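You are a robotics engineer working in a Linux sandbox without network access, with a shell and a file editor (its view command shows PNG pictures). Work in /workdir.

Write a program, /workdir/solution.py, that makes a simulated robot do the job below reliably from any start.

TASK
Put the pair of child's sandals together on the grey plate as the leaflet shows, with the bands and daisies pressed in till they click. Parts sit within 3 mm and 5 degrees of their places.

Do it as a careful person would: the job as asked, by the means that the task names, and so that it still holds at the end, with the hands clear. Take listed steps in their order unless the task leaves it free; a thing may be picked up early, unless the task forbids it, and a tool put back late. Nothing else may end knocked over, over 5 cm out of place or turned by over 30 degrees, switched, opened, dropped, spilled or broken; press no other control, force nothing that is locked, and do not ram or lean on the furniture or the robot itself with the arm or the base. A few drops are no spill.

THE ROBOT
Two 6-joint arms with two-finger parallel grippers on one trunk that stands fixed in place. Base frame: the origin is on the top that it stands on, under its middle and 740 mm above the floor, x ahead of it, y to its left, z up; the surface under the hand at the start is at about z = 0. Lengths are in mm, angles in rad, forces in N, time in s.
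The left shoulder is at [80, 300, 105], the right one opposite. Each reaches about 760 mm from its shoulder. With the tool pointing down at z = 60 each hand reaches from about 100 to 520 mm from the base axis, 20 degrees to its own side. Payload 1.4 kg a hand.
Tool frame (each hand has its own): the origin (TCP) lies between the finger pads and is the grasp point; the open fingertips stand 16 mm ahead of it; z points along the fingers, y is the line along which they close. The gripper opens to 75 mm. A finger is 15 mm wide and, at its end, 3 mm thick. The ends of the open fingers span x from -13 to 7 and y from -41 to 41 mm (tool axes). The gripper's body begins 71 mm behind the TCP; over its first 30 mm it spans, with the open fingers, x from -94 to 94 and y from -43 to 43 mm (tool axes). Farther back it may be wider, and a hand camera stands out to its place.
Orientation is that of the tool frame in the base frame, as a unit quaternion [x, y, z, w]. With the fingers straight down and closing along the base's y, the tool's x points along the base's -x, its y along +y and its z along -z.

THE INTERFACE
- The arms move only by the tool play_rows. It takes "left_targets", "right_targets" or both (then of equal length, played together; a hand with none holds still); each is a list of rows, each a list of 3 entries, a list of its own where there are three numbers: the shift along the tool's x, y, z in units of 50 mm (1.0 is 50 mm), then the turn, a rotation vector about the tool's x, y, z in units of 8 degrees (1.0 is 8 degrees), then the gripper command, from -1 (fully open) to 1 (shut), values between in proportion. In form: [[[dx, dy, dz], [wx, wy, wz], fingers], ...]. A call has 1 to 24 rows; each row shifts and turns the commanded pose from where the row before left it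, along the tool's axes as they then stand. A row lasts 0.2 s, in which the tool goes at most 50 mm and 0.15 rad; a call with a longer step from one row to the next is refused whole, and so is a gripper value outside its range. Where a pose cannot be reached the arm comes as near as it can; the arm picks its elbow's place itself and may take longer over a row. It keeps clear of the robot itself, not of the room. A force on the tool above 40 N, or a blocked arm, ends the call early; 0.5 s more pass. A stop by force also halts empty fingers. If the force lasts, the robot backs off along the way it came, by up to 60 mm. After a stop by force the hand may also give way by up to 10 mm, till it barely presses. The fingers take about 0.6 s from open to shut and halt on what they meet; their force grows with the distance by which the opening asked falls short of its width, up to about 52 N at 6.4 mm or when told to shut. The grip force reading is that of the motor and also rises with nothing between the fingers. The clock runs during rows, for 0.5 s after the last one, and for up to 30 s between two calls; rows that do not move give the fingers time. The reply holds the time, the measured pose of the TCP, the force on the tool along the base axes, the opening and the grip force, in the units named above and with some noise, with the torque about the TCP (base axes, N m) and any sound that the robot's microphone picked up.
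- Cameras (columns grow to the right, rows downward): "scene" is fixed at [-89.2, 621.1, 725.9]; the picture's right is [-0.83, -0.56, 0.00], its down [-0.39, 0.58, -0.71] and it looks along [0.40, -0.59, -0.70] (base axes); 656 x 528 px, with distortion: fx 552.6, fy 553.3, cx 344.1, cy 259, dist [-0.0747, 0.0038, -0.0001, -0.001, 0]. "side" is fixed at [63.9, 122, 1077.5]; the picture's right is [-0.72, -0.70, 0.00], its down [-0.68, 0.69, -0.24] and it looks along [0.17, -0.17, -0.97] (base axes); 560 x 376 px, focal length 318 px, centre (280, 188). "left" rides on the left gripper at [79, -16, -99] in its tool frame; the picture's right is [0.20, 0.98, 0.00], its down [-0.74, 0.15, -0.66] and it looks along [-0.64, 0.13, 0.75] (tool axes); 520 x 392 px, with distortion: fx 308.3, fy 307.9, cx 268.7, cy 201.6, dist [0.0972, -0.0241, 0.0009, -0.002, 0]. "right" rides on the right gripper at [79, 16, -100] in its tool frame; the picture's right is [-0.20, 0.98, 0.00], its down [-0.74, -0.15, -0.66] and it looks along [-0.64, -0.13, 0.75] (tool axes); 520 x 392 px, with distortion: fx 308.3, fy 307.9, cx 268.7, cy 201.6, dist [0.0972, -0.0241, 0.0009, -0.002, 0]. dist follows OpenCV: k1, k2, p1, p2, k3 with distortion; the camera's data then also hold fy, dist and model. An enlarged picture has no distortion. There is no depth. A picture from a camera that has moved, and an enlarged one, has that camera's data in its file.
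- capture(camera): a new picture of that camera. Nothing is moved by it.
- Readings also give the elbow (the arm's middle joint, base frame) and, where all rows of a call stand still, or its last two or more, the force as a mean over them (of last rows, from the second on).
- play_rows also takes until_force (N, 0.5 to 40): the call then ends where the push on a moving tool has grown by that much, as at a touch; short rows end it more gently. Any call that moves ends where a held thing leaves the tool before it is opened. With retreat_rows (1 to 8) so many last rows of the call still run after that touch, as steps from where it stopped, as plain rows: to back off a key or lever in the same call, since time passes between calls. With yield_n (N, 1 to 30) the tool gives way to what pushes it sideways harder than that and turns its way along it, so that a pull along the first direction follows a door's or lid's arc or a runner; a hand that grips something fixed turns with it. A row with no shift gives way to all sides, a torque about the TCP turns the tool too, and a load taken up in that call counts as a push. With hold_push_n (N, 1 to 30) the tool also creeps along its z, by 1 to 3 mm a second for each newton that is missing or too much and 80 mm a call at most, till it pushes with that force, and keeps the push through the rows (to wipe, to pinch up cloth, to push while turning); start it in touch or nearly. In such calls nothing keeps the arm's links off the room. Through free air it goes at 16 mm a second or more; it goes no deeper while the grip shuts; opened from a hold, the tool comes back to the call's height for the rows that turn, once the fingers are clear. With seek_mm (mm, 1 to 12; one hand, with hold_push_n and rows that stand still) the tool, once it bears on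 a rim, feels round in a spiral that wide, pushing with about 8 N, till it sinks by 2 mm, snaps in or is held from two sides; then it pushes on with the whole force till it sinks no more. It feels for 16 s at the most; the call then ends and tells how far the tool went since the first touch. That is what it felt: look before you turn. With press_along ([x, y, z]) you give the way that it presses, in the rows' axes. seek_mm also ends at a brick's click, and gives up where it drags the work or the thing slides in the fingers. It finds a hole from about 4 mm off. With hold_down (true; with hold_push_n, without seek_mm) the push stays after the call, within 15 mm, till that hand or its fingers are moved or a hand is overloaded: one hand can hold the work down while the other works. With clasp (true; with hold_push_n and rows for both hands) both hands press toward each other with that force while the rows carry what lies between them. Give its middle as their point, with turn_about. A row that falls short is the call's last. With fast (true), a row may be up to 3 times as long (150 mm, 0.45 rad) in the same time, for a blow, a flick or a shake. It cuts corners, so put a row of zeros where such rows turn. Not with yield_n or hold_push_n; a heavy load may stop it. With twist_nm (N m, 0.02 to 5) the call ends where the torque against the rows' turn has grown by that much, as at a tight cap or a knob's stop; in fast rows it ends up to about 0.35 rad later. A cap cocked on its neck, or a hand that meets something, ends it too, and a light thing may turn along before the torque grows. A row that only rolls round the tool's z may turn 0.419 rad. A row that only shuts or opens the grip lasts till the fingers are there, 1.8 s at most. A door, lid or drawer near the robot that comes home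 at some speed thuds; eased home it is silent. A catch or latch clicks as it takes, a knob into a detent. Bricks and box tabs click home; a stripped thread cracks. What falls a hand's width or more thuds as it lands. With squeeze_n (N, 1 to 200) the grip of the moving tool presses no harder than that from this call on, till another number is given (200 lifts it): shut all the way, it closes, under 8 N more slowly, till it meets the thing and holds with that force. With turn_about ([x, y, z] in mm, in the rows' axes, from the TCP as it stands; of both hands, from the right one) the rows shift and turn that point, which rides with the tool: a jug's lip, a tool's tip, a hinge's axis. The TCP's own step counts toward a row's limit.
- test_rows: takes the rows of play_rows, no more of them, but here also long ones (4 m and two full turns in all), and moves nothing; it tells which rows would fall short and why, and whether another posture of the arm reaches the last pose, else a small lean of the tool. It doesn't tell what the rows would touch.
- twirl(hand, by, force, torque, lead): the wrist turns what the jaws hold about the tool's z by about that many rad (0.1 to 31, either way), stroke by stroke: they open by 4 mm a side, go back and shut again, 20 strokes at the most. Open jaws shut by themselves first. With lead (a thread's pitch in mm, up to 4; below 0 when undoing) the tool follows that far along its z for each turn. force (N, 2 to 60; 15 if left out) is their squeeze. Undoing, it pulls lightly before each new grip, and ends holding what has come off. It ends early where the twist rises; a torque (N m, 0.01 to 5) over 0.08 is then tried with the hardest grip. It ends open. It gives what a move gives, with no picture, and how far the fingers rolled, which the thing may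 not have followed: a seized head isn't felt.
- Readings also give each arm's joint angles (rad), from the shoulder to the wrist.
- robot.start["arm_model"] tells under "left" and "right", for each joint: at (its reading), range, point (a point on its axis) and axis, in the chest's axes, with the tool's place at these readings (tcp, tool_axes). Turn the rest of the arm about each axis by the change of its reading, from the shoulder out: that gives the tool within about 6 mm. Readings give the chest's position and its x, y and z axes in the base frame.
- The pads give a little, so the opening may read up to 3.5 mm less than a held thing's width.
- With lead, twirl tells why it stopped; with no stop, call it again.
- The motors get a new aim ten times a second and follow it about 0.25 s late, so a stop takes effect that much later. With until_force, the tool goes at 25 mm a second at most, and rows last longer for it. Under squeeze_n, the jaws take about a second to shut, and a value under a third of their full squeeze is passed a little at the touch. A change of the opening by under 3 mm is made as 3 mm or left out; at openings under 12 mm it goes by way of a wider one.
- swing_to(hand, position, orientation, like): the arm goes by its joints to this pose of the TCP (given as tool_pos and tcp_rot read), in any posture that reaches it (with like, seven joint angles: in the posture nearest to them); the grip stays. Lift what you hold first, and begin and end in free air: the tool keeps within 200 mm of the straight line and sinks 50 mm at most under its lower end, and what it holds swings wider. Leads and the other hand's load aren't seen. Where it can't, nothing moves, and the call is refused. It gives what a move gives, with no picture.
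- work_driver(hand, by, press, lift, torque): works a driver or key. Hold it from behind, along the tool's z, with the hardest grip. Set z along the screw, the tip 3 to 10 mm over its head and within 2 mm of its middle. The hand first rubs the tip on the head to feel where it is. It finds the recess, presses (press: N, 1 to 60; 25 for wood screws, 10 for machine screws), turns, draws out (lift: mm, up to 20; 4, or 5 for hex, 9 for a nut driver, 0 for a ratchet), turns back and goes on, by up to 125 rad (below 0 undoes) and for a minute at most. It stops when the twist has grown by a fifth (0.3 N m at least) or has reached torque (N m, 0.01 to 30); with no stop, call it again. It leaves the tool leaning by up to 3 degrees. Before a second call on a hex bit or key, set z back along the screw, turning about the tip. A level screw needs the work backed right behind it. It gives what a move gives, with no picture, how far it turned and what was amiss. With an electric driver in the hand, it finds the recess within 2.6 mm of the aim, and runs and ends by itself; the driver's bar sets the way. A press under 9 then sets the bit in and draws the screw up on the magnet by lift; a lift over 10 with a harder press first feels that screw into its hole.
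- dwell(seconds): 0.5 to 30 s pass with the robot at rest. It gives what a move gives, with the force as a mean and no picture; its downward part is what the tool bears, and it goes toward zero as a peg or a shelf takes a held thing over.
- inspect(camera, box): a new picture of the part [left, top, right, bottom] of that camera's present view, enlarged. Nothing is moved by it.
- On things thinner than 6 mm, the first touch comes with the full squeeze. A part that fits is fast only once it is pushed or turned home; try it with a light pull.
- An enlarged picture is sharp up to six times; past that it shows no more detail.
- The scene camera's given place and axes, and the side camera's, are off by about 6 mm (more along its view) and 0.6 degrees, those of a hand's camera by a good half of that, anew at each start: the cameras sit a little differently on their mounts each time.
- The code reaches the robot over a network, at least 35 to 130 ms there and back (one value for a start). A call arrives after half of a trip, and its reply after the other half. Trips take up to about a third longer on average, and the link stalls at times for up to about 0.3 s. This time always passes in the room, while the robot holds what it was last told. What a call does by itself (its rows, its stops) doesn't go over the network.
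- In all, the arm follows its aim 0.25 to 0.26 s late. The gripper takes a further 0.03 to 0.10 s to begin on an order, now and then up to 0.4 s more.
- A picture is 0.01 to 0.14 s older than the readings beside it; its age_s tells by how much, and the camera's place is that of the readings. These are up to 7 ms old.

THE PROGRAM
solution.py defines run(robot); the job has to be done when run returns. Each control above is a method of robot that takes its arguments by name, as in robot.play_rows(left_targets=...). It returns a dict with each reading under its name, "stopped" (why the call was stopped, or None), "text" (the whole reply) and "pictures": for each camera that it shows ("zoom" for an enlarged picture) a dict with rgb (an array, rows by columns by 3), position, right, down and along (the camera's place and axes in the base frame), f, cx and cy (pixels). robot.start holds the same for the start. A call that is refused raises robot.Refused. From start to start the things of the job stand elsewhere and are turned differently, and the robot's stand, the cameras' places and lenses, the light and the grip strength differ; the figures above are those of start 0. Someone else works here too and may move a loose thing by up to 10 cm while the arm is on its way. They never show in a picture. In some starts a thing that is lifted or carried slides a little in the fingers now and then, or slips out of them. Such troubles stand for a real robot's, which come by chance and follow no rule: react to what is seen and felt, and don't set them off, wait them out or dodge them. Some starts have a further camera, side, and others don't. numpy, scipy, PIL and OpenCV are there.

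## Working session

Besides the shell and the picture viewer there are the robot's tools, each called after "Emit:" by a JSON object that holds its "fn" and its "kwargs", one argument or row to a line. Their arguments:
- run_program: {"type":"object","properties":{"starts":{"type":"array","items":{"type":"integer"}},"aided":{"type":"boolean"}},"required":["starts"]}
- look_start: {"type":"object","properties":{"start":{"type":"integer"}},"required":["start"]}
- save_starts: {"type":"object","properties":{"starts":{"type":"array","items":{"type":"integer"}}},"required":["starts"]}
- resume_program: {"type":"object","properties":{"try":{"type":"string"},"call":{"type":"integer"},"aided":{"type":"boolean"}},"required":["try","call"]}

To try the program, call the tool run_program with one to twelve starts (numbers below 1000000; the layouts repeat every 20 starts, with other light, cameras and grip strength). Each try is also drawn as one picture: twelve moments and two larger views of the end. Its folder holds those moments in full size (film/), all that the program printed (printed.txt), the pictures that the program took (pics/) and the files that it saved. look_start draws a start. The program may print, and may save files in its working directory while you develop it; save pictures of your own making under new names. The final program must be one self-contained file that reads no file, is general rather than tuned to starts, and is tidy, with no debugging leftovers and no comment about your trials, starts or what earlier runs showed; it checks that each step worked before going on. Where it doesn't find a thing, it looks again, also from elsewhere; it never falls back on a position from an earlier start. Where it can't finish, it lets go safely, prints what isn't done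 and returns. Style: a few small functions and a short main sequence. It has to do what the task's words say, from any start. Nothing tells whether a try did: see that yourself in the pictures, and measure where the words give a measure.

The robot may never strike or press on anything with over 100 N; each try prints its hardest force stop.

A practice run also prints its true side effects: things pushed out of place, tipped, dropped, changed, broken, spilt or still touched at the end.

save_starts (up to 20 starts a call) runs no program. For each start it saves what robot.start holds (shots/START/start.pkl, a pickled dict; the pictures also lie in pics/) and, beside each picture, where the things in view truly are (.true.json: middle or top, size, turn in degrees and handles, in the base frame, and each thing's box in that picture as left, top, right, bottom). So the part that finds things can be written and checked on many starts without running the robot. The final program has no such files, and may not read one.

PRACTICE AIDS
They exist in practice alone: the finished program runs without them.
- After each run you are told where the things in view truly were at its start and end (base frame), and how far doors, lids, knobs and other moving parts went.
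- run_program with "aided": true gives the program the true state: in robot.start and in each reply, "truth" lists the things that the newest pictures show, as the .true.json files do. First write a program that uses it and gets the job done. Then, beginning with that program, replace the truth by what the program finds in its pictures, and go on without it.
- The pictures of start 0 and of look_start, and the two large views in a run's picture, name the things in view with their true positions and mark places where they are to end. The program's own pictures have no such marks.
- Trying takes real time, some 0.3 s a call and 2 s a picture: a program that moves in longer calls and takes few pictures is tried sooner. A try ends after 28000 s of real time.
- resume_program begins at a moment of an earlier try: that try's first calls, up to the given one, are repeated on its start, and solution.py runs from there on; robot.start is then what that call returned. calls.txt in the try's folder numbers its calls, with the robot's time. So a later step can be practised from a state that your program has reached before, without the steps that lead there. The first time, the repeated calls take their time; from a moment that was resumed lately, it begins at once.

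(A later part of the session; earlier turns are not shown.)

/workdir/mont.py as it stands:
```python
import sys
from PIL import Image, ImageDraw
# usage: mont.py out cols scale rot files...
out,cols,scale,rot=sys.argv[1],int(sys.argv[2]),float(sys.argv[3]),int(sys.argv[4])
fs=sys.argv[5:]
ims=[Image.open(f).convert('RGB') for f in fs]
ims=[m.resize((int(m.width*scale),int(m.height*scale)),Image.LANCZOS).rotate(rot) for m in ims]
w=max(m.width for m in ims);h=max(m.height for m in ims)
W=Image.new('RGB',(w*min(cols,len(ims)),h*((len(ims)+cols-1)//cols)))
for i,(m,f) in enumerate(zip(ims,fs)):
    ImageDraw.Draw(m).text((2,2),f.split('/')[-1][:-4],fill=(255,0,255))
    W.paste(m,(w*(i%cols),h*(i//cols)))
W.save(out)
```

View /workdir/pics/m.png

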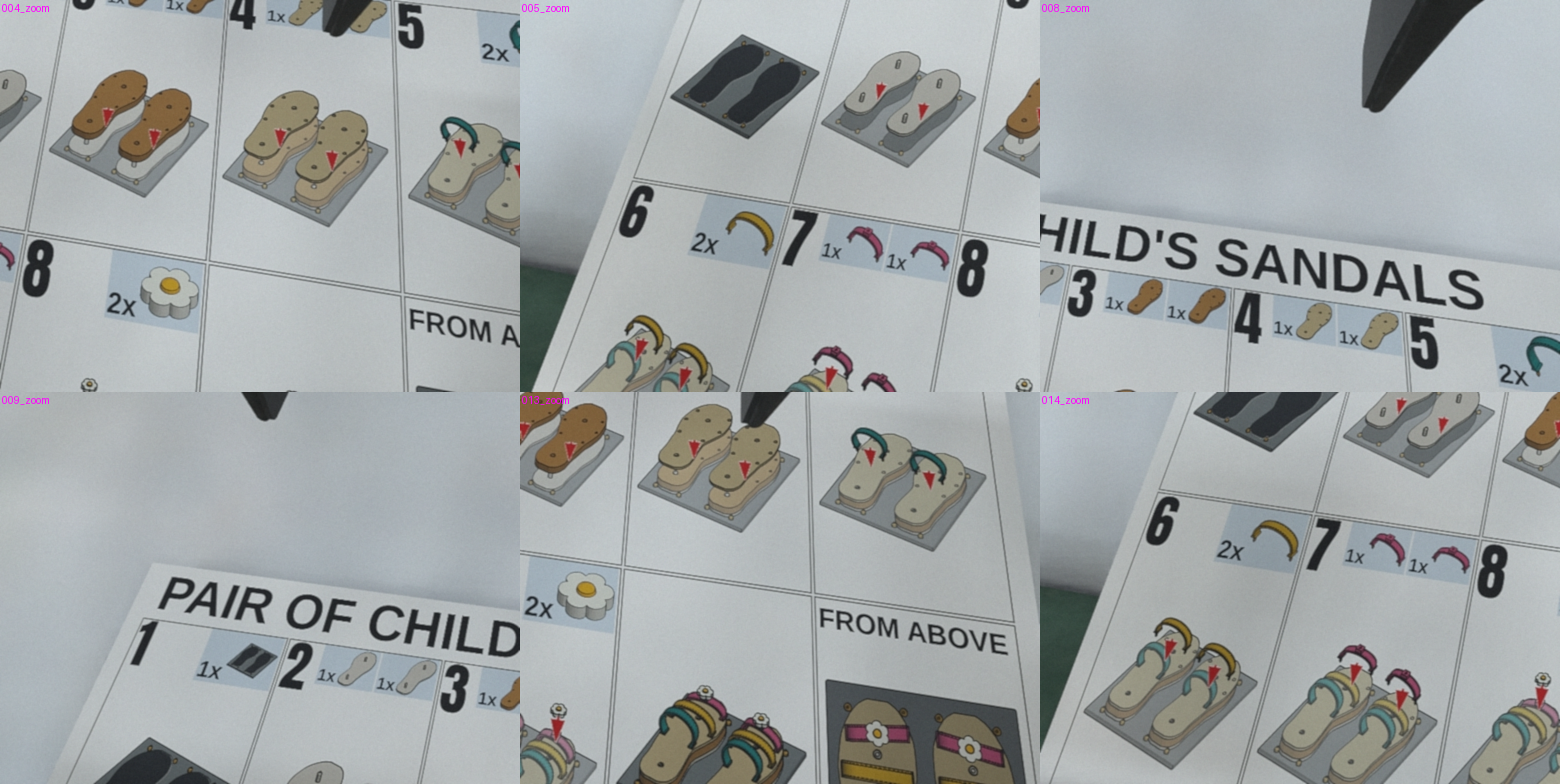

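View /workdir/pics/m2.png

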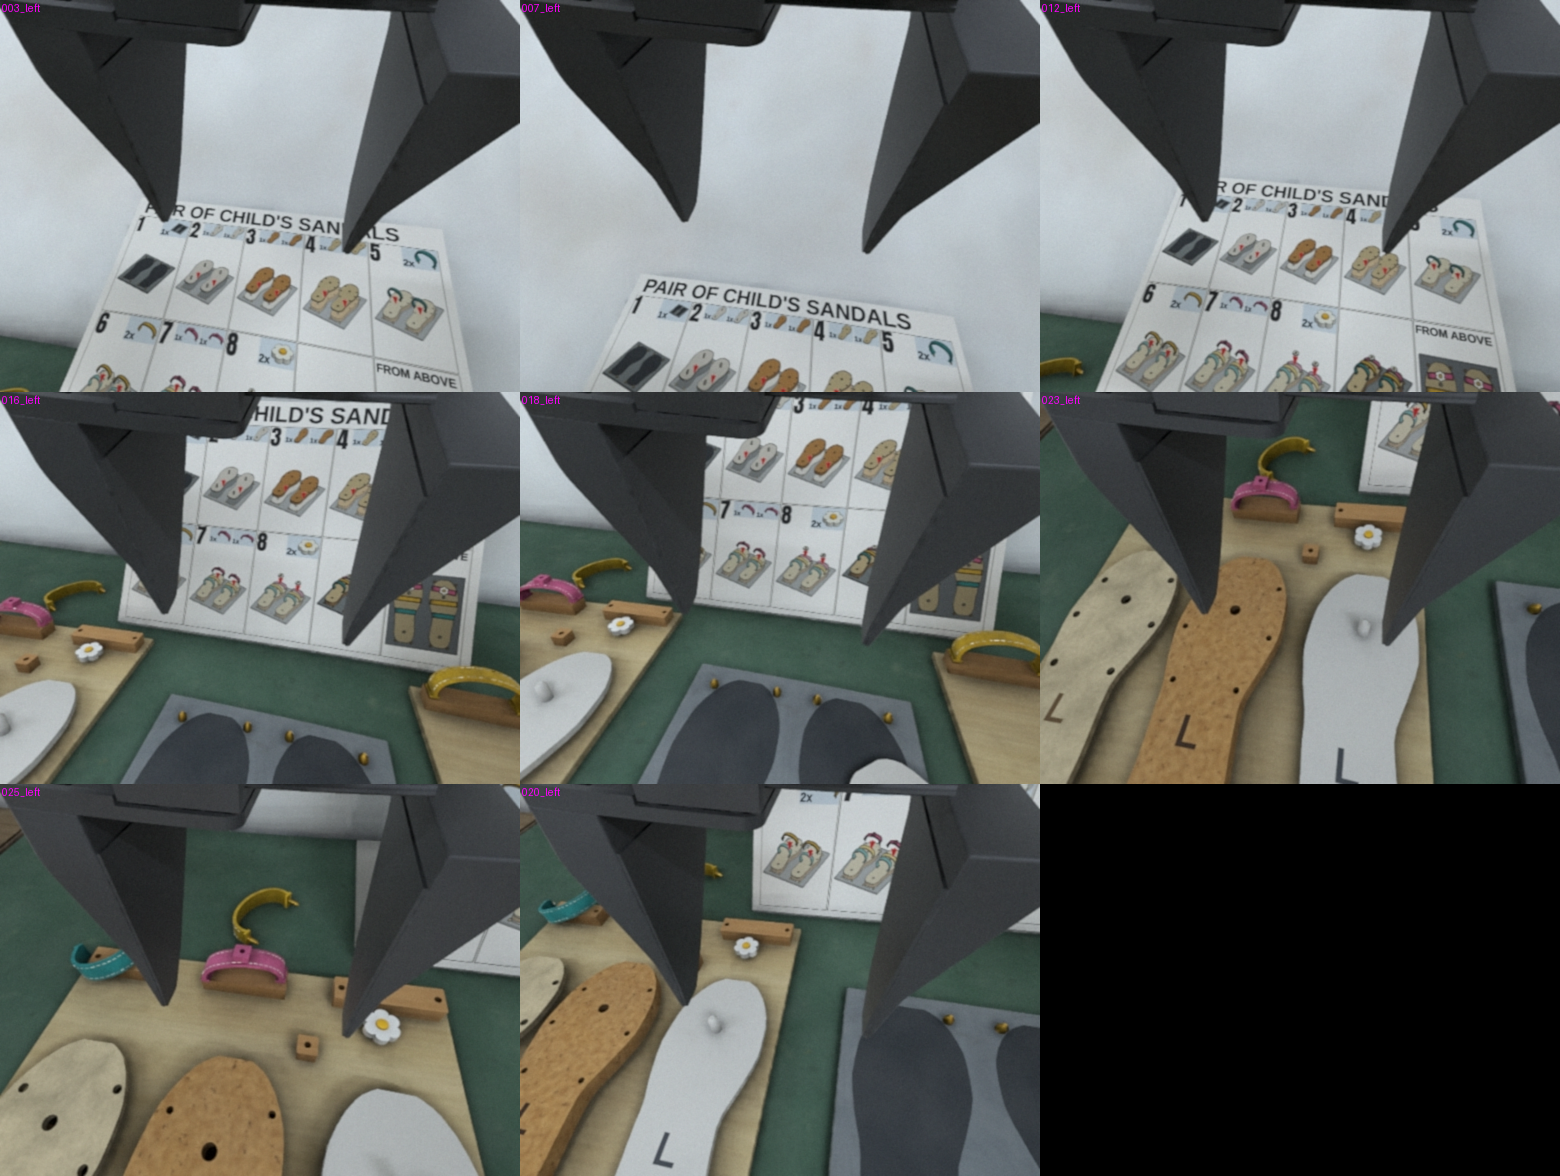

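```bash
mkdir -p /workdir/dev && cd /workdir/dev; cat > kin0.py <<'E'
import numpy as np, pickle
from scipy.spatial.transform import Rotation as Rot
np.set_printoptions(precision=2, suppress=True, linewidth=160)
d=pickle.load(open('/workdir/shots/0/start.pkl','rb'))
for s in (0,15,17):
  d=pickle.load(open(f'/workdir/shots/{s}/start.pkl','rb'))
  for h in ('left','right'):
    m=d['arm_model'][h]
    idx=[0,1,3,4,5,6]
    at=np.array(m['at'])[idx];P=np.array(m['point'])[idx]+[0,0,105];A=np.array(m['axis'])[idx]
    # go to canonical: q=(0,0,pi/2,0,pi/2,0)
    q=np.array([0,0,np.pi/2,0,np.pi/2,0])
    R=np.eye(3);t=np.zeros(3)
    print(s,h)
    for i in range(6):
        print('  ',R@P[i]+t,R@A[i])
        Ri=Rot.from_rotvec(A[i]/np.linalg.norm(A[i])*(q[i]-at[i])).as_matrix()
        t=t+R@(P[i]-Ri@P[i]);R=R@Ri
    print('  tcp',R@(np.array(m['tcp'])+[0,0,105])+t, (R@np.array(m['tool_axes']).T).round(3).tolist())
E
python3 kin0.py
```

```text
0 left
   [ 60.  300.   64.1] [ 0.  0. -1.]
   [ 80. 300. 105.] [0. 1. 0.]
   [ 80.   299.97 369.08] [0. 1. 0.]
   [324.95 299.93 429.06] [ 0.  1. -0.]
   [398.97 300.04 468.58] [ 0. -0.  1.]
   [434.26 299.96 429.1 ] [-1.  0.  0.]
  tcp [565.33 299.96 385.08] [[-0.0, 0.0, 1.0], [0.0, 1.0, -0.0], [-1.0, 0.0, -0.0]]
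0 right
   [  60.  -300.    64.1] [0. 0. 1.]
   [  80.   -299.99  105.  ] [0. 1. 0.]
   [  79.99 -299.99  369.07] [ 0.  1. -0.]
   [ 324.98 -300.03  429.05] [0. 1. 0.]
   [ 399.03 -300.01  468.58] [ 0. -0. -1.]
   [ 434.28 -300.02  429.06] [ 1.  0. -0.]
  tcp [ 565.32 -300.02  385.04] [[-0.0, 0.0, 1.0], [0.0, 1.0, 0.0], [-1.0, 0.0, -0.0]]
15 left
   [ 60.  300.   64.1] [ 0.  0. -1.]
   [ 80.02 299.98 105.  ] [0. 1. 0.]
   [ 79.97 300.02 369.03] [0. 1. 0.]
   [324.99 300.   429.07] [ 0.  1. -0.]
   [399.   299.97 468.58] [ 0. -0.  1.]
   [434.3  300.01 429.05] [-1.  0.  0.]
  tcp [565.35 300.02 385.06] [[-0.0, -0.0, 1.0], [0.0, 1.0, -0.0], [-1.0, 0.0, -0.0]]
15 right
   [  60.  -300.    64.1] [0. 0. 1.]
   [  80.   -299.98  105.  ] [0. 1. 0.]
   [  79.99 -300.    369.07] [ 0.  1. -0.]
   [ 324.94 -299.96  429.05] [ 0.  1. -0.]
   [ 398.93 -300.02  468.6 ] [-0.  0. -1.]
   [ 434.25 -300.01  429.04] [ 1. -0.  0.]
  tcp [ 565.25 -300.02  385.12] [[-0.0, 0.0, 1.0], [-0.0, 1.0, -0.0], [-1.0, -0.0, 0.0]]
17 left
   [ 60.  300.   64.1] [ 0.  0. -1.]
   [ 79.94 299.99 105.  ] [-0.  1.  0.]
   [ 79.95 299.94 369.08] [-0.  1.  0.]
   [324.96 299.99 428.98] [-0.  1.  0.]
   [398.95 300.06 468.5 ] [ 0. -0.  1.]
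   [434.26 300.06 429.  ] [-1. -0.  0.]
  tcp [565.2  300.07 385.06] [[-0.0, -0.0, 1.0], [0.0, 1.0, 0.0], [-1.0, 0.0, -0.0]]
17 right
   [  60.  -300.    64.1] [0. 0. 1.]
   [  80.   -299.98  105.  ] [0. 1. 0.]
   [  79.94 -299.92  368.98] [ 0.  1. -0.]
   [ 324.98 -299.93  429.07] [ 0.  1. -0.]
   [ 399.01 -299.99  468.55] [-0.  0. -1.]
   [ 434.28 -300.04  429.04] [ 1.  0. -0.]
  tcp [ 565.34 -299.94  385.09] [[-0.0, 0.0, 1.0], [0.0, 1.0, 0.0], [-1.0, -0.0, -0.0]]
```

```bash
cd /workdir/dev; cat > kin.py <<'E'
import numpy as np
from scipy.spatial.transform import Rotation

SIDE = {'left': 1, 'right': -1}
LIMITS = np.array([[-2.583, 3.019], [-1.535, 2.059], [0.035, 3.054],
                   [-1.535, 1.535], [0.035, 3.106], [-2.059, 2.059]])
UPPER, FORE, WRIST, HAND = 264.05, (245.0, 60.0), 74.0, (166.3, 44.0)
FLANGE = np.array([[0, 0, 1, HAND[0]], [0, 1, 0, 0], [-1, 0, 0, -HAND[1]], [0, 0, 0, 1.]])


def frame(rotation=np.eye(3), position=(0, 0, 0)):
    T = np.eye(4)
    T[:3, :3], T[:3, 3] = rotation, position
    return T


def shift(x=0., y=0., z=0.):
    return frame(position=(x, y, z))


def turn(axis, angle):
    i, j = {'x': (1, 2), 'y': (2, 0), 'z': (0, 1)}[axis]
    T = np.eye(4)
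    T[i, i] = T[j, j] = np.cos(angle)
    T[j, i] = np.sin(angle)
    T[i, j] = -T[j, i]
    return T


def inv(T):
    return frame(T[:3, :3].T, -T[:3, :3].T @ T[:3, 3])


def rotvec(T):
    return Rotation.from_matrix(T[:3, :3]).as_rotvec()


def nudge(v):
    return frame(Rotation.from_rotvec(v[3:6]).as_matrix(), v[:3])


def apply(T, points):
    return np.asarray(points) @ T[:3, :3].T + T[:3, 3]


def links(hand, q):
    s = SIDE[hand]
    steps = [shift(60, 300 * s, 105) @ turn('z', -s * q[0]), shift(20) @ turn('y', q[1]),
             shift(z=UPPER) @ turn('y', q[2] - np.pi / 2), shift(FORE[0], 0, FORE[1]) @ turn('y', q[3]),
             shift(WRIST) @ turn('z', s * (q[4] - np.pi / 2)), turn('x', -s * q[5]), FLANGE]
    frames = [steps[0]]
    for step in steps[1:]:
        frames.append(frames[-1] @ step)
    return frames


def forward(hand, q):
    return links(hand, q)[-1]


def inverse(hand, T):
    s = SIDE[hand]
    F = T @ inv(FLANGE)
    x, y, z = F[:3, 3] - (60, 300 * s, 105)
    azimuth = np.arctan2(y, x)
    R = turn('z', -azimuth)[:3, :3] @ F[:3, :3]
    pitch, yaw = np.arctan2(-R[2, 0], R[0, 0]), np.arcsin(np.clip(R[1, 0], -1, 1))
    roll = np.arctan2(-R[1, 2], R[1, 1])
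    r, h = np.hypot(x, y) - 20 - WRIST * np.cos(pitch), z + WRIST * np.sin(pitch)
    fore = np.hypot(*FORE)
    c = (r * r + h * h - UPPER ** 2 - fore ** 2) / (2 * UPPER * fore)
    if abs(c) > 1:
        return None
    bend = np.arccos(c)
    q2 = np.arctan2(r, h) - np.arctan2(fore * np.sin(bend), UPPER + fore * c)
    q3 = bend + np.arctan2(FORE[1], FORE[0])
    return np.array([-s * azimuth, q2, q3, pitch - q2 - q3 + np.pi / 2, s * yaw + np.pi / 2, -s * roll])


def slack(q):
    if q is None:
        return -1.
    return min((q - LIMITS[:, 0]).min(), (LIMITS[:, 1] - q).min(), q[2] - 0.4)
E
cat > t1.py <<'E'
from kin import *
import pickle
np.set_printoptions(precision=3, suppress=True, linewidth=160)
for s in (0,15,17):
  d=pickle.load(open(f'/workdir/shots/{s}/start.pkl','rb'))
  for h in SIDE:
    q=np.array(d['arm_model'][h]['at'])[[0,1,3,4,5,6]]
    T=forward(h,q); print(T[:3,3],d[h+'_tool_pos'],Rotation.from_matrix(T[:3,:3]).as_quat(),d[h+'_tcp_rot'],inverse(h,T)-q)
rng=np.random.default_rng(0)
for i in range(5):
    q=rng.uniform([-1,0,.5,-1,.5,-2],[1,1,2,1.5,2.6,2]); print(inverse('left',forward('left',q))-q, inverse('right',forward('right',q))-q)
E
python3 t1.py
```

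```text
[399.318 296.231 130.563] [399.3, 296.3, 130.4] [-0.003  1.    -0.005  0.004] [-0.004, 1.0, -0.004, 0.003] [ 0. -0.  0. -0.  0.  0.]
[ 399.122 -296.489  130.837] [399.1, -296.6, 130.8] [0.005 1.    0.004 0.003] [0.004, 1.0, 0.004, 0.004] [ 0.  0.  0. -0.  0.  0.]
[188.612 524.    134.04 ] [188.7, 524.1, 133.9] [-0.005  1.    -0.001 -0.006] [-0.004, 1.0, -0.002, -0.006] [ 0.  0. -0.  0.  0.  0.]
[ 398.78  -296.984  130.595] [398.7, -297.0, 130.6] [0.005 1.    0.003 0.002] [0.004, 1.0, 0.003, 0.003] [0. 0. 0. 0. 0. 0.]
[217.709 610.431  97.015] [217.7, 610.5, 96.9] [-0.007  1.    -0.003 -0.005] [-0.007, 1.0, -0.003, -0.005] [-0. -0.  0. -0.  0.  0.]
[ 399.116 -297.161  130.51 ] [398.9, -297.1, 130.4] [0.004 1.    0.003 0.003] [0.003, 1.0, 0.003, 0.003] [ 0. -0.  0. -0.  0.  0.]
[-0. -0.  0. -0.  0.  0.] [-0. -0.  0. -0.  0.  0.]
[ 0.  0. -0. -0.  0.  0.] [ 0.  0. -0. -0.  0.  0.]
[ 0. -0.  0. -0.  0.  0.] [ 0. -0.  0. -0.  0.  0.]
[-0.  0. -0.  0.  0.  0.] [-0.  0. -0.  0.  0.  0.]
[ 0.  0.  0. -0. -0.  0.] [ 0.  0.  0. -0. -0.  0.]
```

```bash
cd /workdir/dev; cat > expbase.py <<'E'

import pickle, time
np.set_printoptions(precision=2, suppress=True, linewidth=160)
DOWN=np.diag([-1.,1,-1,1])
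def pose(x,y,z,yaw=0,pitch=0,roll=0):
    "yaw about z, then lean (pitch>0: fingers point forward along yaw), roll about tool z"
    return shift(x,y,z)@turn('z',np.radians(yaw))@turn('y',-np.radians(pitch))@DOWN@turn('z',np.radians(roll))
def read(r,h): return frame(Rotation.from_quat(r[h+'_tcp_rot']).as_matrix(),r[h+'_tool_pos'])
def joints(r,h): return np.array(r[h+'_joint angles'])[[0,1,3,4,5,6]]
class Ex:
    def __init__(s,robot):
        s.robot=robot; s.r=robot.start; s.cmd={h:read(s.r,h) for h in SIDE}; s.g={h:-1 for h in SIDE}; s.log=[]
    def rows(s,h,path,g):
        out=[];T=s.cmd[h]
        for P in path:
            D=inv(T)@P; out.append([list(D[:3,3]/50),list(np.degrees(rotvec(D))/8),g]); T=P
        return out
    def play(s,h,path,g=None,**k):
        if g is not None: s.g[h]=g
        for i in range(0,len(path),24):
            s.r=s.robot.play_rows(**{h+'_targets':s.rows(h,path[i:i+24],s.g[h])},**k); s.cmd[h]=path[i:i+24][-1]
        return s.r
    def jmove(s,h,T,g=None,still=1):
        q0,q1=inverse(h,s.cmd[h]),inverse(h,T)
        if slack(q1)<0: print('unreachable',h,T[:3,3],q1); return False
        n=1
        while True:
            path=[forward(h,q0+(q1-q0)*i/n) for i in range(n+1)]
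            if all(np.linalg.norm((inv(a)@b)[:3,3])<45 and np.linalg.norm(rotvec(inv(a)@b))<.14 for a,b in zip(path,path[1:])): break
            n+=1
        s.play(h,path[1:]+[T]*still,g); return True
    def line(s,h,T,step=20,g=None,still=0,**k):
        A=s.cmd[h];rv=rotvec(inv(A)@T);d=T[:3,3]-A[:3,3]
        n=int(max(1,np.ceil(np.linalg.norm(d)/step),np.ceil(np.linalg.norm(rv)/.1)))
        return s.play(h,[frame(A[:3,:3]@Rotation.from_rotvec(rv*i/n).as_matrix(),A[:3,3]+d*i/n) for i in range(1,n+1)]+[T]*still,g,**k)
    def err(s,h):
        M=read(s.r,h);C=s.cmd[h]; return np.r_[M[:3,3]-C[:3,3],np.degrees(rotvec(M@inv(C)))]
    def shot(s,c,box=None,tag=''):
        z=s.robot.inspect(camera=c,box=[int(v) for v in box]) if box is not None else s.robot.capture(camera=c)
        p=list(z['pictures'].values())[0]
        s.log.append(dict(cam=c,box=box,pic=p,tag=tag,r={k:v for k,v in s.r.items() if k!='pictures'},cmd=dict(s.cmd),truth=z.get('truth')))
        return p
    def save(s): pickle.dump(s.log,open('log.pkl','wb'))
E
cat > e1.py <<'E'
def run(robot):
    import os; print(os.getcwd(),os.cpu_count(),os.path.exists('/workdir/dev'))
    t=time.time(); a=np.random.rand(1000,1000); a@a; print('mm',time.time()-t)
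    t=time.time(); sum(i*i for i in range(1000000)); print('py',time.time()-t)
    e=Ex(robot);h='left'
    for i in range(3):
        e.play(h,[e.cmd[h]]*2); print('still',e.err(h))
    e.jmove(h,pose(350,100,100)); print('jmove',e.err(h))
    for i in range(3):
        e.play(h,[e.cmd[h]]*2); print('still',e.err(h),e.r[h+'_ft_force'])
    for ax in range(3):
      for sg in (1,-1):
        for i in range(6):
            d=np.zeros(3);d[ax]=sg*1
            e.play(h,[shift(*d)@e.cmd[h]]); print('step',d,e.err(h),e.r[h+'_ft_force'],e.r['clock'])
    T=pose(330,80,100)
    e.r=robot.swing_to(hand=h,position=list(T[:3,3]),orientation=list(Rotation.from_matrix(T[:3,:3]).as_quat())); e.cmd[h]=T
    print('swing',e.err(h),e.r['text'])
    t=time.time()
    for i in range(3): e.shot(h)
    print('pics',time.time()-t)
    t=time.time()
    for i in range(3): e.shot(h,[200,100,287,166])
    print('zoom',time.time()-t)
    t=time.time()
    for i in range(3): e.play(h,[e.cmd[h]]*2)
    print('calls',time.time()-t)
    t=time.time()
    for i in range(3): e.play(h,[e.cmd[h]]*20)
    print('long calls',time.time()-t,e.err(h))
E
cat kin.py expbase.py e1.py > ../solution.py
```

```text
(no output)
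```

Emit:
{"fn": "run_program", "kwargs": {
  "starts": [6]
}}

```text
start 6: the program ran to its end; ended at 53 s after 56 calls; force stops 0; side effects: none; picture: runs/005_start6/film.png
truly, at the start (base frame, mm): sandal assembly plate middle [327.0, -9.0, 8.0], turned -90.0 degrees; left sandal tread middle [319.0, 192.0, 29.0], turned 1.0 degrees; left cork platform middle [317.0, 292.0, 23.0], turned 1.0 degrees; left footbed middle [314.0, 392.0, 19.0], turned 1.0 degrees; right sandal tread middle [292.0, -130.0, 26.0], turned -143.0 degrees; right cork platform middle [320.0, -291.0, 23.0], turned 0.0 degrees; right footbed middle [320.0, -391.0, 19.0], turned 0.0 degrees; instep band middle [500.0, 422.0, 23.0], turned 68.0 degrees; middle band middle [582.0, 305.0, 8.0], turned 63.0 degrees; left toe band middle [494.0, 302.0, 31.0], turned 1.0 degrees; daisy stud middle [471.0, 196.0, 15.0], turned 120.0 degrees; instep band middle [463.0, -355.0, 16.0], turned 59.0 degrees; middle band middle [498.0, -187.0, 32.0], turned 0.0 degrees; right toe band middle [498.0, -297.0, 31.0], turned 0.0 degrees; daisy stud middle [447.0, -242.0, 21.0], turned -90.0 degrees; left sandal parts board middle [359.0, 293.0, 11.0], turned -89.0 degrees
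truly, at the end (base frame, mm): sandal assembly plate middle [327.0, -9.0, 8.0], turned -90.0 degrees; left sandal tread middle [319.0, 192.0, 29.0], turned 1.0 degrees; left cork platform middle [317.0, 292.0, 23.0], turned 1.0 degrees; left footbed middle [314.0, 392.0, 19.0], turned 1.0 degrees; right sandal tread middle [292.0, -130.0, 26.0], turned -143.0 degrees; right cork platform middle [320.0, -291.0, 23.0], turned 0.0 degrees; right footbed middle [320.0, -391.0, 19.0], turned 0.0 degrees; instep band middle [500.0, 422.0, 23.0], turned 68.0 degrees; middle band middle [582.0, 305.0, 8.0], turned 63.0 degrees; left toe band middle [494.0, 302.0, 31.0], turned 1.0 degrees; daisy stud middle [471.0, 196.0, 15.0], turned 120.0 degrees; instep band middle [463.0, -355.0, 16.0], turned 59.0 degrees; middle band middle [498.0, -187.0, 32.0], turned 0.0 degrees; right toe band middle [498.0, -297.0, 31.0], turned 0.0 degrees; daisy stud middle [447.0, -242.0, 21.0], turned -90.0 degrees; right sandal parts board middle [362.0, -292.0, 11.0], turned -90.0 degrees
2.   -1.6  -0.23  0.69 -0.11] [2.7, -2.7, 0.0] 20.0
step [0. 1. 0.] [-1.2  -1.9  -1.   -0.23  0.57  0.  ] [3.4, -3.4, 0.6] 20.8
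step [0. 1. 0.] [-0.9  -2.   -1.4  -0.23  0.57  0.11] [4.1, -4.2, 1.1] 21.6
step [ 0. -1.  0.] [-1.2  -1.5  -1.4  -0.23  0.57  0.  ] [1.9, -1.5, 0.4] 22.3
step [ 0. -1.  0.] [-1.2  -1.3  -0.6  -0.34  0.57  0.  ] [-1.3, 0.7, -0.9] 23.1
step [ 0. -1.  0.] [-1.1  -0.3  -0.6  -0.34  0.46  0.  ] [-0.7, 1.2, -1.2] 23.9
step [ 0. -1.  0.] [-0.9  -0.9   0.3  -0.46  0.34 -0.23] [-2.9, 1.4, -1.8] 24.6
step [ 0. -1.  0.] [-1.2  -0.4   0.2  -0.46  0.34 -0.34] [-3.0, 1.9, -1.7] 25.4
step [ 0. -1.  0.] [ 0.4  -0.7   1.4  -0.57  0.11 -0.34] [-4.0, 2.8, -2.0] 26.2
step [0. 0. 1.] [ 0.4  -0.8   0.4  -0.57  0.11 -0.34] [-4.2, 4.0, -1.3] 26.9
step [0. 0. 1.] [ 0.9  -1.8   0.8  -0.69 -0.11 -0.34] [-3.6, 3.7, -1.4] 27.7
step [0. 0. 1.] [ 0.7  -1.5   0.   -0.69 -0.11 -0.34] [0.8, 0.8, 0.3] 28.6
step [0. 0. 1.] [ 0.5  -1.6   0.5  -0.57 -0.11 -0.34] [-4.5, 1.9, -1.0] 29.3
step [0. 0. 1.] [ 0.2  -1.4  -0.4  -0.57  0.   -0.34] [-3.0, 1.6, -0.7] 30.1
step [0. 0. 1.] [ 0.1  -1.2  -0.4  -0.57  0.   -0.34] [-2.3, 2.5, -1.7] 30.9
step [ 0.  0. -1.] [ 0.   -1.2   0.6  -0.46  0.11 -0.34] [-1.9, 2.3, -1.0] 31.6
step [ 0.  0. -1.] [-0.4  -0.9   1.2  -0.46  0.11 -0.34] [1.3, -0.4, 1.4] 32.4
step [ 0.  0. -1.] [-0.7  -0.7   1.4  -0.34  0.23 -0.34] [0.8, -0.3, 1.8] 33.2
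step [ 0.  0. -1.] [-0.7  -0.8   2.1  -0.34  0.34 -0.34] [-0.1, -0.4, 1.0] 33.9
step [ 0.  0. -1.] [-0.9  -0.9   2.3  -0.34  0.34 -0.34] [-0.5, 0.6, 1.7] 34.7
step [ 0.  0. -1.] [-1.5  -0.6   1.1  -0.34  0.34 -0.34] [2.7, -0.9, 1.5] 35.5
swing [-1.5   0.9  -0.8   0.    0.69 -1.03] clock: 36.3
left_tool_pos: [328.5, 80.9, 99.2]
left_tcp_rot: [0.009, 1.0, 0.0, -0.006]
left_ft_force: [3.1, -3.6, 1.4]
left_ft_torque: [0.03, 0.04, -0.01]
left_grip_width: 75.0
left_grip_force: 0.0
left_joint angles: [0.609, 0.44, 0.0, 1.391, 1.321, 1.564, 0.593]
left_elbow: [169.1, 224.1, 343.9]
right_tool_pos: [398.9, -296.3, 130.4]
right_tcp_rot: [0.004, 1.0, 0.004, 0.003]
right_ft_force: [0.3, 0.4, 0.1]
right_ft_torque: [0.01, -0.02, -0.01]
right_grip_width: 75.0
right_grip_force: 0.1
right_joint angles: [0.005, 0.433, 0.0, 1.272, 1.429, 1.562, 0.012]
right_elbow: [191.1, -299.1, 344.9]
chest position: [0.2, -0.1, 105.0]
chest axes: [[1.0, 0.0, 0.0], [0.0, 1.0, 0.0], [0.0, 0.0, 1.0]]
pics 1.2775614261627197
zoom 0.9653370380401611
calls 1.4368577003479004
long calls 5.095376014709473 [-1.5   0.2  -0.6  -0.11  0.57 -0.46]
```

```bash
cd /workdir; cat $(ls -d runs/* | tail -1)/printed.txt
```

```text
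/workdir/runs/005_start6 2 True
mm 0.06060624122619629
py 0.07748985290527344
still [ 0.1 -0.1  0.1  0.   0.   0. ]
still [ 0.1 -0.1  0.1  0.   0.   0. ]
still [ 0.1 -0.1  0.1  0.   0.   0. ]
jmove [-1.9  -0.8   1.5  -0.46  0.34 -0.8 ]
still [-1.8  -1.    1.4  -0.46  0.23 -0.57] [-0.4, 0.5, 1.0]
still [-1.8  -1.    1.3  -0.46  0.23 -0.57] [-0.5, 0.7, 1.5]
still [-1.9  -0.9   1.3  -0.46  0.34 -0.57] [-0.5, 0.4, 1.8]
step [1. 0. 0.] [-2.2  -0.8   0.2  -0.34  0.34 -0.46] [-5.5, 2.6, -1.6] 8.5
step [1. 0. 0.] [-2.3  -1.4   0.3  -0.46  0.34 -0.46] [-4.0, 3.0, -1.6] 9.3
step [1. 0. 0.] [-1.3  -1.6   0.3  -0.46  0.23 -0.34] [-4.8, 2.9, -1.8] 10.1
step [1. 0. 0.] [-0.9  -1.6   0.7  -0.57  0.   -0.34] [-5.7, 1.7, -1.3] 10.8
step [1. 0. 0.] [-1.7  -1.8   0.4  -0.57  0.   -0.34] [-4.8, 2.8, -2.3] 11.6
step [1. 0. 0.] [-0.7  -2.1   0.5  -0.57  0.   -0.23] [-4.6, 2.2, -1.8] 12.4
step [-1.  0.  0.] [ 0.4  -2.1   0.8  -0.69 -0.11 -0.23] [-4.8, 2.3, -2.3] 13.1
step [-1.  0.  0.] [ 0.3  -2.    0.   -0.57  0.11 -0.23] [2.0, -1.2, 1.7] 13.9
step [-1.  0.  0.] [-0.1  -1.5  -0.9  -0.34  0.34 -0.34] [3.6, -2.3, 1.6] 14.7
step [-1.  0.  0.] [ 0.2  -1.5  -1.   -0.46  0.34 -0.34] [6.1, -2.7, 1.6] 15.4
step [-1.  0.  0.] [-1.4  -0.9  -1.2  -0.34  0.57 -0.46] [3.8, -3.5, 0.8] 16.2
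step [-1.  0.  0.] [-0.9  -0.5  -1.3  -0.23  0.57 -0.46] [4.1, -2.4, 0.1] 17.0
step [0. 1. 0.] [-1.4  -0.9  -1.5  -0.23  0.69 -0.34] [4.4, -2.3, 1.4] 17.7
step [0. 1. 0.] [-1.5  -1.8  -1.5  -0.23  0.69 -0.34] [5.0, -3.0, 1.7] 18.5
step [0. 1. 0.] [-1.9  -1.5  -1.7  -0.23  0.69 -0.23] [4.8, -2.9, 0.2] 19.3
step [0. 1. 0.] [-1.1  -2.   -1.6  -0.23  0.69 -0.11] [2.7, -2.7, 0.0] 20.0
step [0. 1. 0.] [-1.2  -1.9  -1.   -0.23  0.57  0.  ] [3.4, -3.4, 0.6] 20.8
step [0. 1. 0.] [-0.9  -2.   -1.4  -0.23  0.57  0.11] [4.1, -4.2, 1.1] 21.6
step [ 0. -1.  0.] [-1.2  -1.5  -1.4  -0.23  0.57  0.  ] [1.9, -1.5, 0.4] 22.3
step [ 0. -1.  0.] [-1.2  -1.3  -0.6  -0.34  0.57  0.  ] [-1.3, 0.7, -0.9] 23.1
step [ 0. -1.  0.] [-1.1  -0.3  -0.6  -0.34  0.46  0.  ] [-0.7, 1.2, -1.2] 23.9
step [ 0. -1.  0.] [-0.9  -0.9   0.3  -0.46  0.34 -0.23] [-2.9, 1.4, -1.8] 24.6
step [ 0. -1.  0.] [-1.2  -0.4   0.2  -0.46  0.34 -0.34] [-3.0, 1.9, -1.7] 25.4
step [ 0. -1.  0.] [ 0.4  -0.7   1.4  -0.57  0.11 -0.34] [-4.0, 2.8, -2.0] 26.2
step [0. 0. 1.] [ 0.4  -0.8   0.4  -0.57  0.11 -0.34] [-4.2, 4.0, -1.3] 26.9
step [0. 0. 1.] [ 0.9  -1.8   0.8  -0.69 -0.11 -0.34] [-3.6, 3.7, -1.4] 27.7
step [0. 0. 1.] [ 0.7  -1.5   0.   -0.69 -0.11 -0.34] [0.8, 0.8, 0.3] 28.6
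step [0. 0. 1.] [ 0.5  -1.6   0.5  -0.57 -0.11 -0.34] [-4.5, 1.9, -1.0] 29.3
step [0. 0. 1.] [ 0.2  -1.4  -0.4  -0.57  0.   -0.34] [-3.0, 1.6, -0.7] 30.1
step [0. 0. 1.] [ 0.1  -1.2  -0.4  -0.57  0.   -0.34] [-2.3, 2.5, -1.7] 30.9
step [ 0.  0. -1.] [ 0.   -1.2   0.6  -0.46  0.11 -0.34] [-1.9, 2.3, -1.0] 31.6
step [ 0.  0. -1.] [-0.4  -0.9   1.2  -0.46  0.11 -0.34] [1.3, -0.4, 1.4] 32.4
step [ 0.  0. -1.] [-0.7  -0.7   1.4  -0.34  0.23 -0.34] [0.8, -0.3, 1.8] 33.2
step [ 0.  0. -1.] [-0.7  -0.8   2.1  -0.34  0.34 -0.34] [-0.1, -0.4, 1.0] 33.9
step [ 0.  0. -1.] [-0.9  -0.9   2.3  -0.34  0.34 -0.34] [-0.5, 0.6, 1.7] 34.7
step [ 0.  0. -1.] [-1.5  -0.6   1.1  -0.34  0.34 -0.34] [2.7, -0.9, 1.5] 35.5
swing [-1.5   0.9  -0.8   0.    0.69 -1.03] clock: 36.3
left_tool_pos: [328.5, 80.9, 99.2]
left_tcp_rot: [0.009, 1.0, 0.0, -0.006]
left_ft_force: [3.1, -3.6, 1.4]
left_ft_torque: [0.03, 0.04, -0.01]
left_grip_width: 75.0
left_grip_force: 0.0
left_joint angles: [0.609, 0.44, 0.0, 1.391, 1.321, 1.564, 0.593]
left_elbow: [169.1, 224.1, 343.9]
right_tool_pos: [398.9, -296.3, 130.4]
right_tcp_rot: [0.004, 1.0, 0.004, 0.003]
right_ft_force: [0.3, 0.4, 0.1]
right_ft_torque: [0.01, -0.02, -0.01]
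right_grip_width: 75.0
right_grip_force: 0.1
right_joint angles: [0.005, 0.433, 0.0, 1.272, 1.429, 1.562, 0.012]
right_elbow: [191.1, -299.1, 344.9]
chest position: [0.2, -0.1, 105.0]
chest axes: [[1.0, 0.0, 0.0], [0.0, 1.0, 0.0], [0.0, 0.0, 1.0]]
pics 1.2775614261627197
zoom 0.9653370380401611
calls 1.4368577003479004
long calls 5.095376014709473 [-1.5   0.2  -0.6  -0.11  0.57 -0.46]
```

```bash
cd /workdir/dev; cat >> expbase.py <<'E'
def cam_T(p):
    R=np.c_[p['right'],p['down'],p['along']]; u,_,v=np.linalg.svd(R); return frame(u@v,p['position'])
def mount(start,h): return inv(read(start,h))@cam_T(start['pictures'][h])
def lowest(T):
    pts=[[0,41,16],[0,-41,16]]+[[x,y,z] for x in(-94,110) for y in(-60,60) for z in (-71,-130)]
    return apply(T,pts)[:,2].min()
def look(M,P,dist,az,el,spin,px=(0,-.33)):
    "tool pose whose camera sees P along normalized pixel px, from azimuth az/elevation el (deg)"
    C=turn('z',np.radians(az))@turn('y',np.radians(el))@frame(np.array([[0,0,1],[1,0,0],[0,1,0.]]))@turn('z',np.radians(spin))
    C[:3,3]=np.array(P)-dist*C[:3,2]
    C=C@turn('y',-np.arctan(px[0]))@turn('x',np.arctan(px[1]))
    return C@inv(M)
def proj(p,P):
    X=apply(inv(cam_T(p)),P); return X[...,:2]/X[...,2:]*p['f']+[p['cx'],p['cy']]
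E
cat > e2.py <<'E'
def run(robot):
    e=Ex(robot);rng=np.random.default_rng(1)
    M={h:mount(robot.start,h) for h in SIDE}
    print(M)
    for h,P in (('left',(315,342,25)),('right',(320,-341,25))):
        n=0
        while n<(36 if h=='left' else 14):
            az=rng.uniform(-120,120);T=look(M[h],np.array(P)+rng.normal(0,8,3)*[1,1,0],rng.uniform(220,330),az,rng.uniform(45,90),rng.uniform(-25,25),px=(0,-.25))
            q=inverse(h,T)
            if slack(q)<.08 or lowest(T)<90 or T[0,3]>480 or abs(T[1,3])<100: continue
            q0=inverse(h,e.cmd[h])
            if min(lowest(forward(h,q0+(q-q0)*t)) for t in np.linspace(0,1,12))<80: continue
            e.jmove(h,T,g=1,still=2); e.shot(h,tag='sole'); n+=1
    e.jmove('right',pose(330,-120,150,yaw=45,pitch=10),g=-1)
    e.jmove('left',pose(330,250,150,yaw=0,pitch=10),g=1)
    for g in (-1,1):
      for rr in (-90,-45,0,45):
        T=pose(300,-60,150,yaw=45,pitch=10,roll=rr)
        e.jmove('right',T,g=g,still=3)
        e.jmove('left',look(M['left'],(300,-60,215),330,-80,5,0,px=(0,-.1)),still=2)
        e.shot('left',tag='grip'); e.shot('right',tag='own')
    e.save()
E
cat kin.py expbase.py e2.py > ../solution.py
```

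```text
(no output)
```

Emit:
{"fn": "run_program", "kwargs": {
  "starts": [6]
}}

```text
start 6: the program ran to its end; ended at 186 s after 135 calls; force stops 0; side effects: none; picture: runs/006_start6/film.png
truly, at the start (base frame, mm): sandal assembly plate middle [327.0, -9.0, 8.0], turned -90.0 degrees; left sandal tread middle [319.0, 192.0, 29.0], turned 1.0 degrees; left cork platform middle [317.0, 292.0, 23.0], turned 1.0 degrees; left footbed middle [314.0, 392.0, 19.0], turned 1.0 degrees; right sandal tread middle [292.0, -130.0, 26.0], turned -143.0 degrees; right cork platform middle [320.0, -291.0, 23.0], turned 0.0 degrees; right footbed middle [320.0, -391.0, 19.0], turned 0.0 degrees; instep band middle [500.0, 422.0, 23.0], turned 68.0 degrees; middle band middle [582.0, 305.0, 8.0], turned 63.0 degrees; left toe band middle [494.0, 302.0, 31.0], turned 1.0 degrees; daisy stud middle [471.0, 196.0, 15.0], turned 120.0 degrees; instep band middle [463.0, -355.0, 16.0], turned 59.0 degrees; middle band middle [498.0, -187.0, 32.0], turned 0.0 degrees; right toe band middle [498.0, -297.0, 31.0], turned 0.0 degrees; daisy stud middle [447.0, -242.0, 21.0], turned -90.0 degrees; left sandal parts board middle [359.0, 293.0, 11.0], turned -89.0 degrees
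truly, at the end (base frame, mm): sandal assembly plate middle [327.0, -9.0, 8.0], turned -90.0 degrees; left sandal tread middle [319.0, 192.0, 29.0], turned 1.0 degrees; left cork platform middle [317.0, 292.0, 23.0], turned 1.0 degrees; left footbed middle [314.0, 392.0, 19.0], turned 1.0 degrees; right sandal tread middle [292.0, -130.0, 26.0], turned -143.0 degrees; right cork platform middle [320.0, -291.0, 23.0], turned 0.0 degrees; right footbed middle [320.0, -391.0, 19.0], turned 0.0 degrees; instep band middle [500.0, 422.0, 23.0], turned 68.0 degrees; middle band middle [582.0, 305.0, 8.0], turned 63.0 degrees; left toe band middle [494.0, 302.0, 31.0], turned 1.0 degrees; daisy stud middle [471.0, 196.0, 15.0], turned 120.0 degrees; instep band middle [463.0, -355.0, 16.0], turned 59.0 degrees; middle band middle [498.0, -187.0, 32.0], turned 0.0 degrees; right toe band middle [498.0, -297.0, 31.0], turned 0.0 degrees; daisy stud middle [447.0, -242.0, 21.0], turned -90.0 degrees; right sandal parts board middle [362.0, -292.0, 11.0], turned -90.0 degrees
{'left': array([[  0.2 ,  -0.74,  -0.64,  78.34],
       [  0.98,   0.15,   0.13, -16.86],
       [ -0.  ,  -0.66,   0.75, -98.86],
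       [  0.  ,   0.  ,   0.  ,   1.  ]]), 'right': array([[ -0.2 ,  -0.74,  -0.64,  79.43],
       [  0.98,  -0.15,  -0.13,  15.76],
       [ -0.  ,  -0.66,   0.75, -99.95],
       [  0.  ,   0.  ,   0.  ,   1.  ]])}
```

```bash
cd /workdir; L=$(ls runs/006_start6/pics/*_left.png | tail -8); python3 mont.py pics/m.png 4 0.9 180 $L; L=$(ls runs/006_start6/pics/*_left.png | head -13 | tail -12); python3 mont.py pics/m2.png 4 0.75 0 $L
```

```text
(no output)
```

View /workdir/pics/m.png

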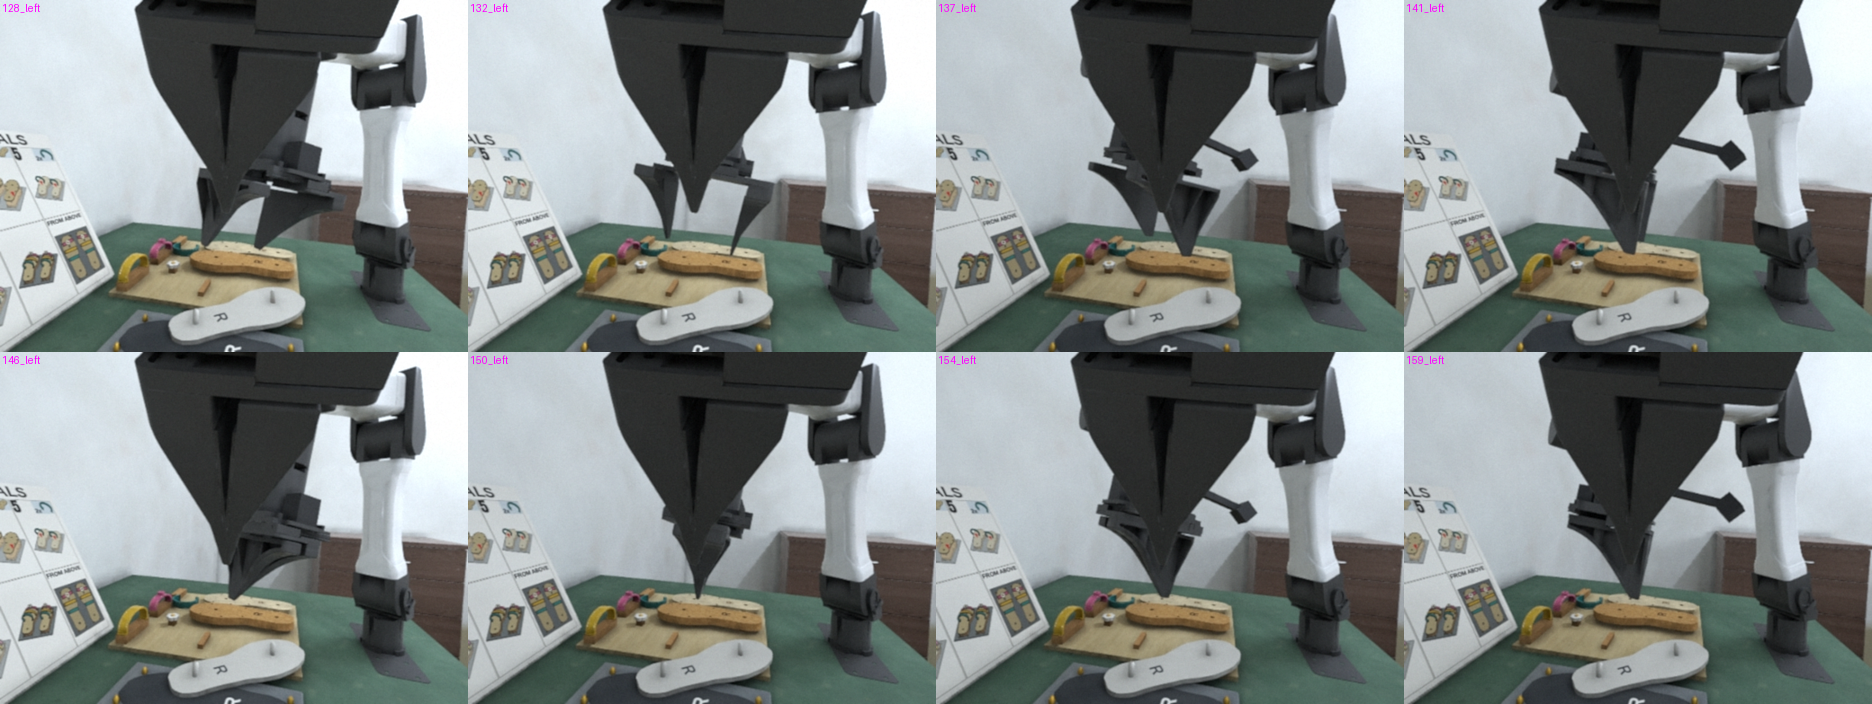

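View /workdir/pics/m2.png

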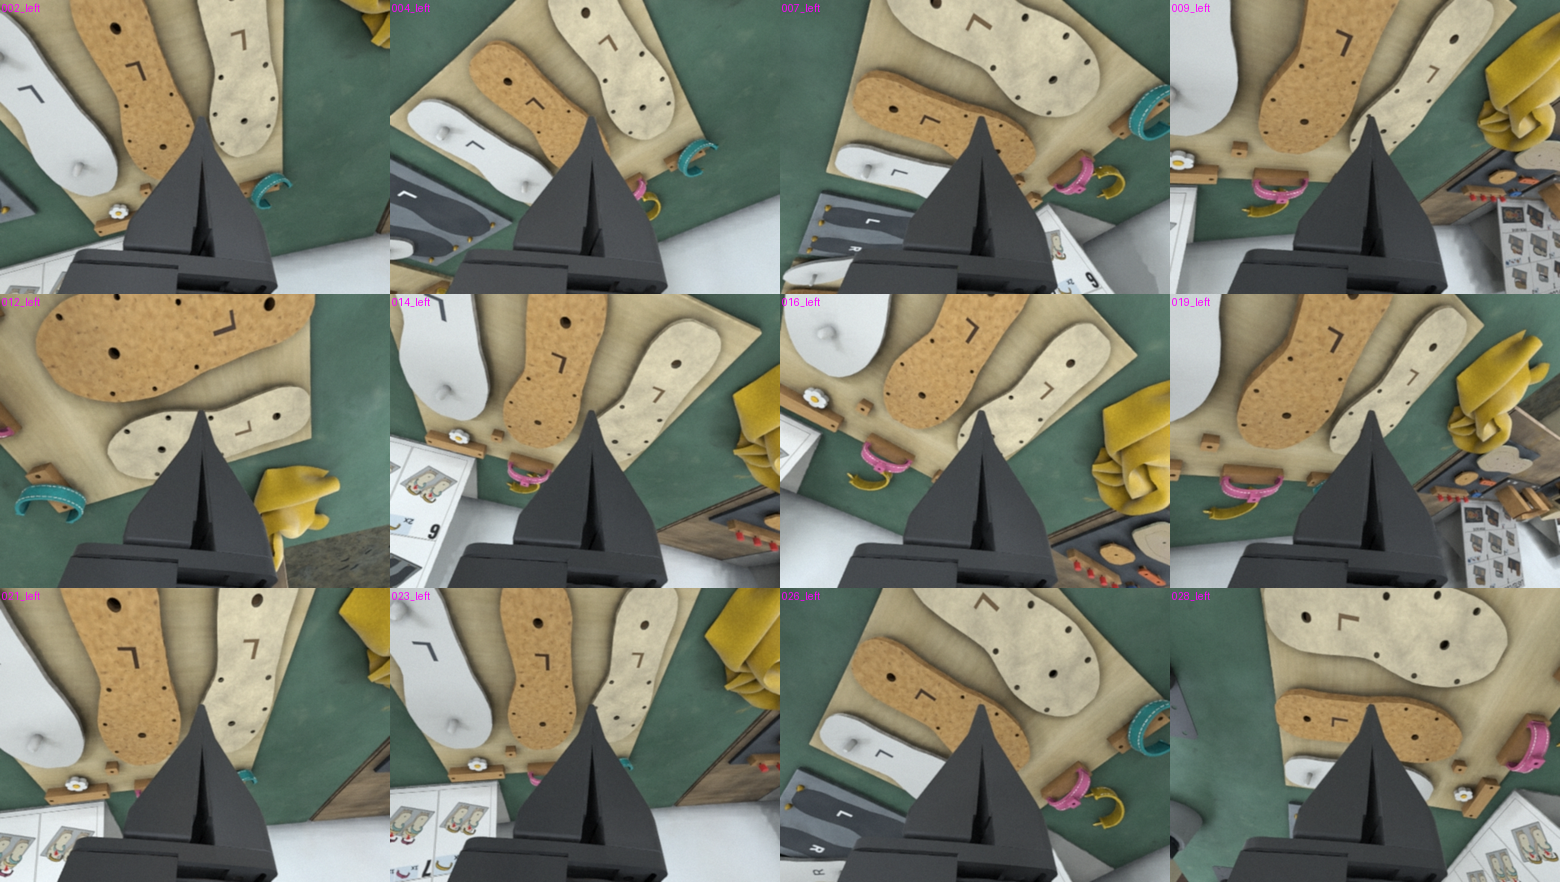

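```bash
cd /workdir/dev; cat > off.py <<'E'
from kin import *
exec(open('/workdir/dev/expbase.py').read())
import cv2
def project(p,T,P):
    X=apply(inv(T),P); x=X[...,:2]/X[...,2:]
    if 'dist' in p:
        k1,k2,p1,p2,k3=p['dist']; a,b=x[...,0],x[...,1]; r=a*a+b*b; k=1+k1*r+k2*r*r+k3*r**3
        x=np.stack([a*k+2*p1*a*b+p2*(r+2*a*a),b*k+p1*(r+2*b*b)+2*p2*a*b],-1)
    return x*[p['f'],p.get('fy',p['f'])]+[p['cx'],p['cy']]
def rectify(p,T,F,xr,yr,res):
    x,y=np.meshgrid(np.arange(*xr,res),np.arange(yr[1],yr[0],-res))
    uv=project(p,T,apply(F,np.stack([x,y,0*x],-1))).astype(np.float32)
    return cv2.remap(p['rgb'],uv[...,0],uv[...,1],cv2.INTER_CUBIC)
def save(name,im): cv2.imwrite('/workdir/pics/'+name+'.png',im[...,::-1] if im.ndim==3 else im)
E
cat > t2.py <<'E'
from off import *
L=pickle.load(open('/workdir/runs/006_start6/log.pkl','rb'))
out=[]
for i in (0,1,8,9):
    p=L[i]['pic']
    out.append(rectify(p,cam_T(p),shift(314,392,21)@turn('z',np.radians(1.3)),(-130,130),(-70,70),.4))
save('m',np.vstack([np.hstack(out[:2]),np.hstack(out[2:])]))
E
python3 t2.py
```

```text
(no output)
```

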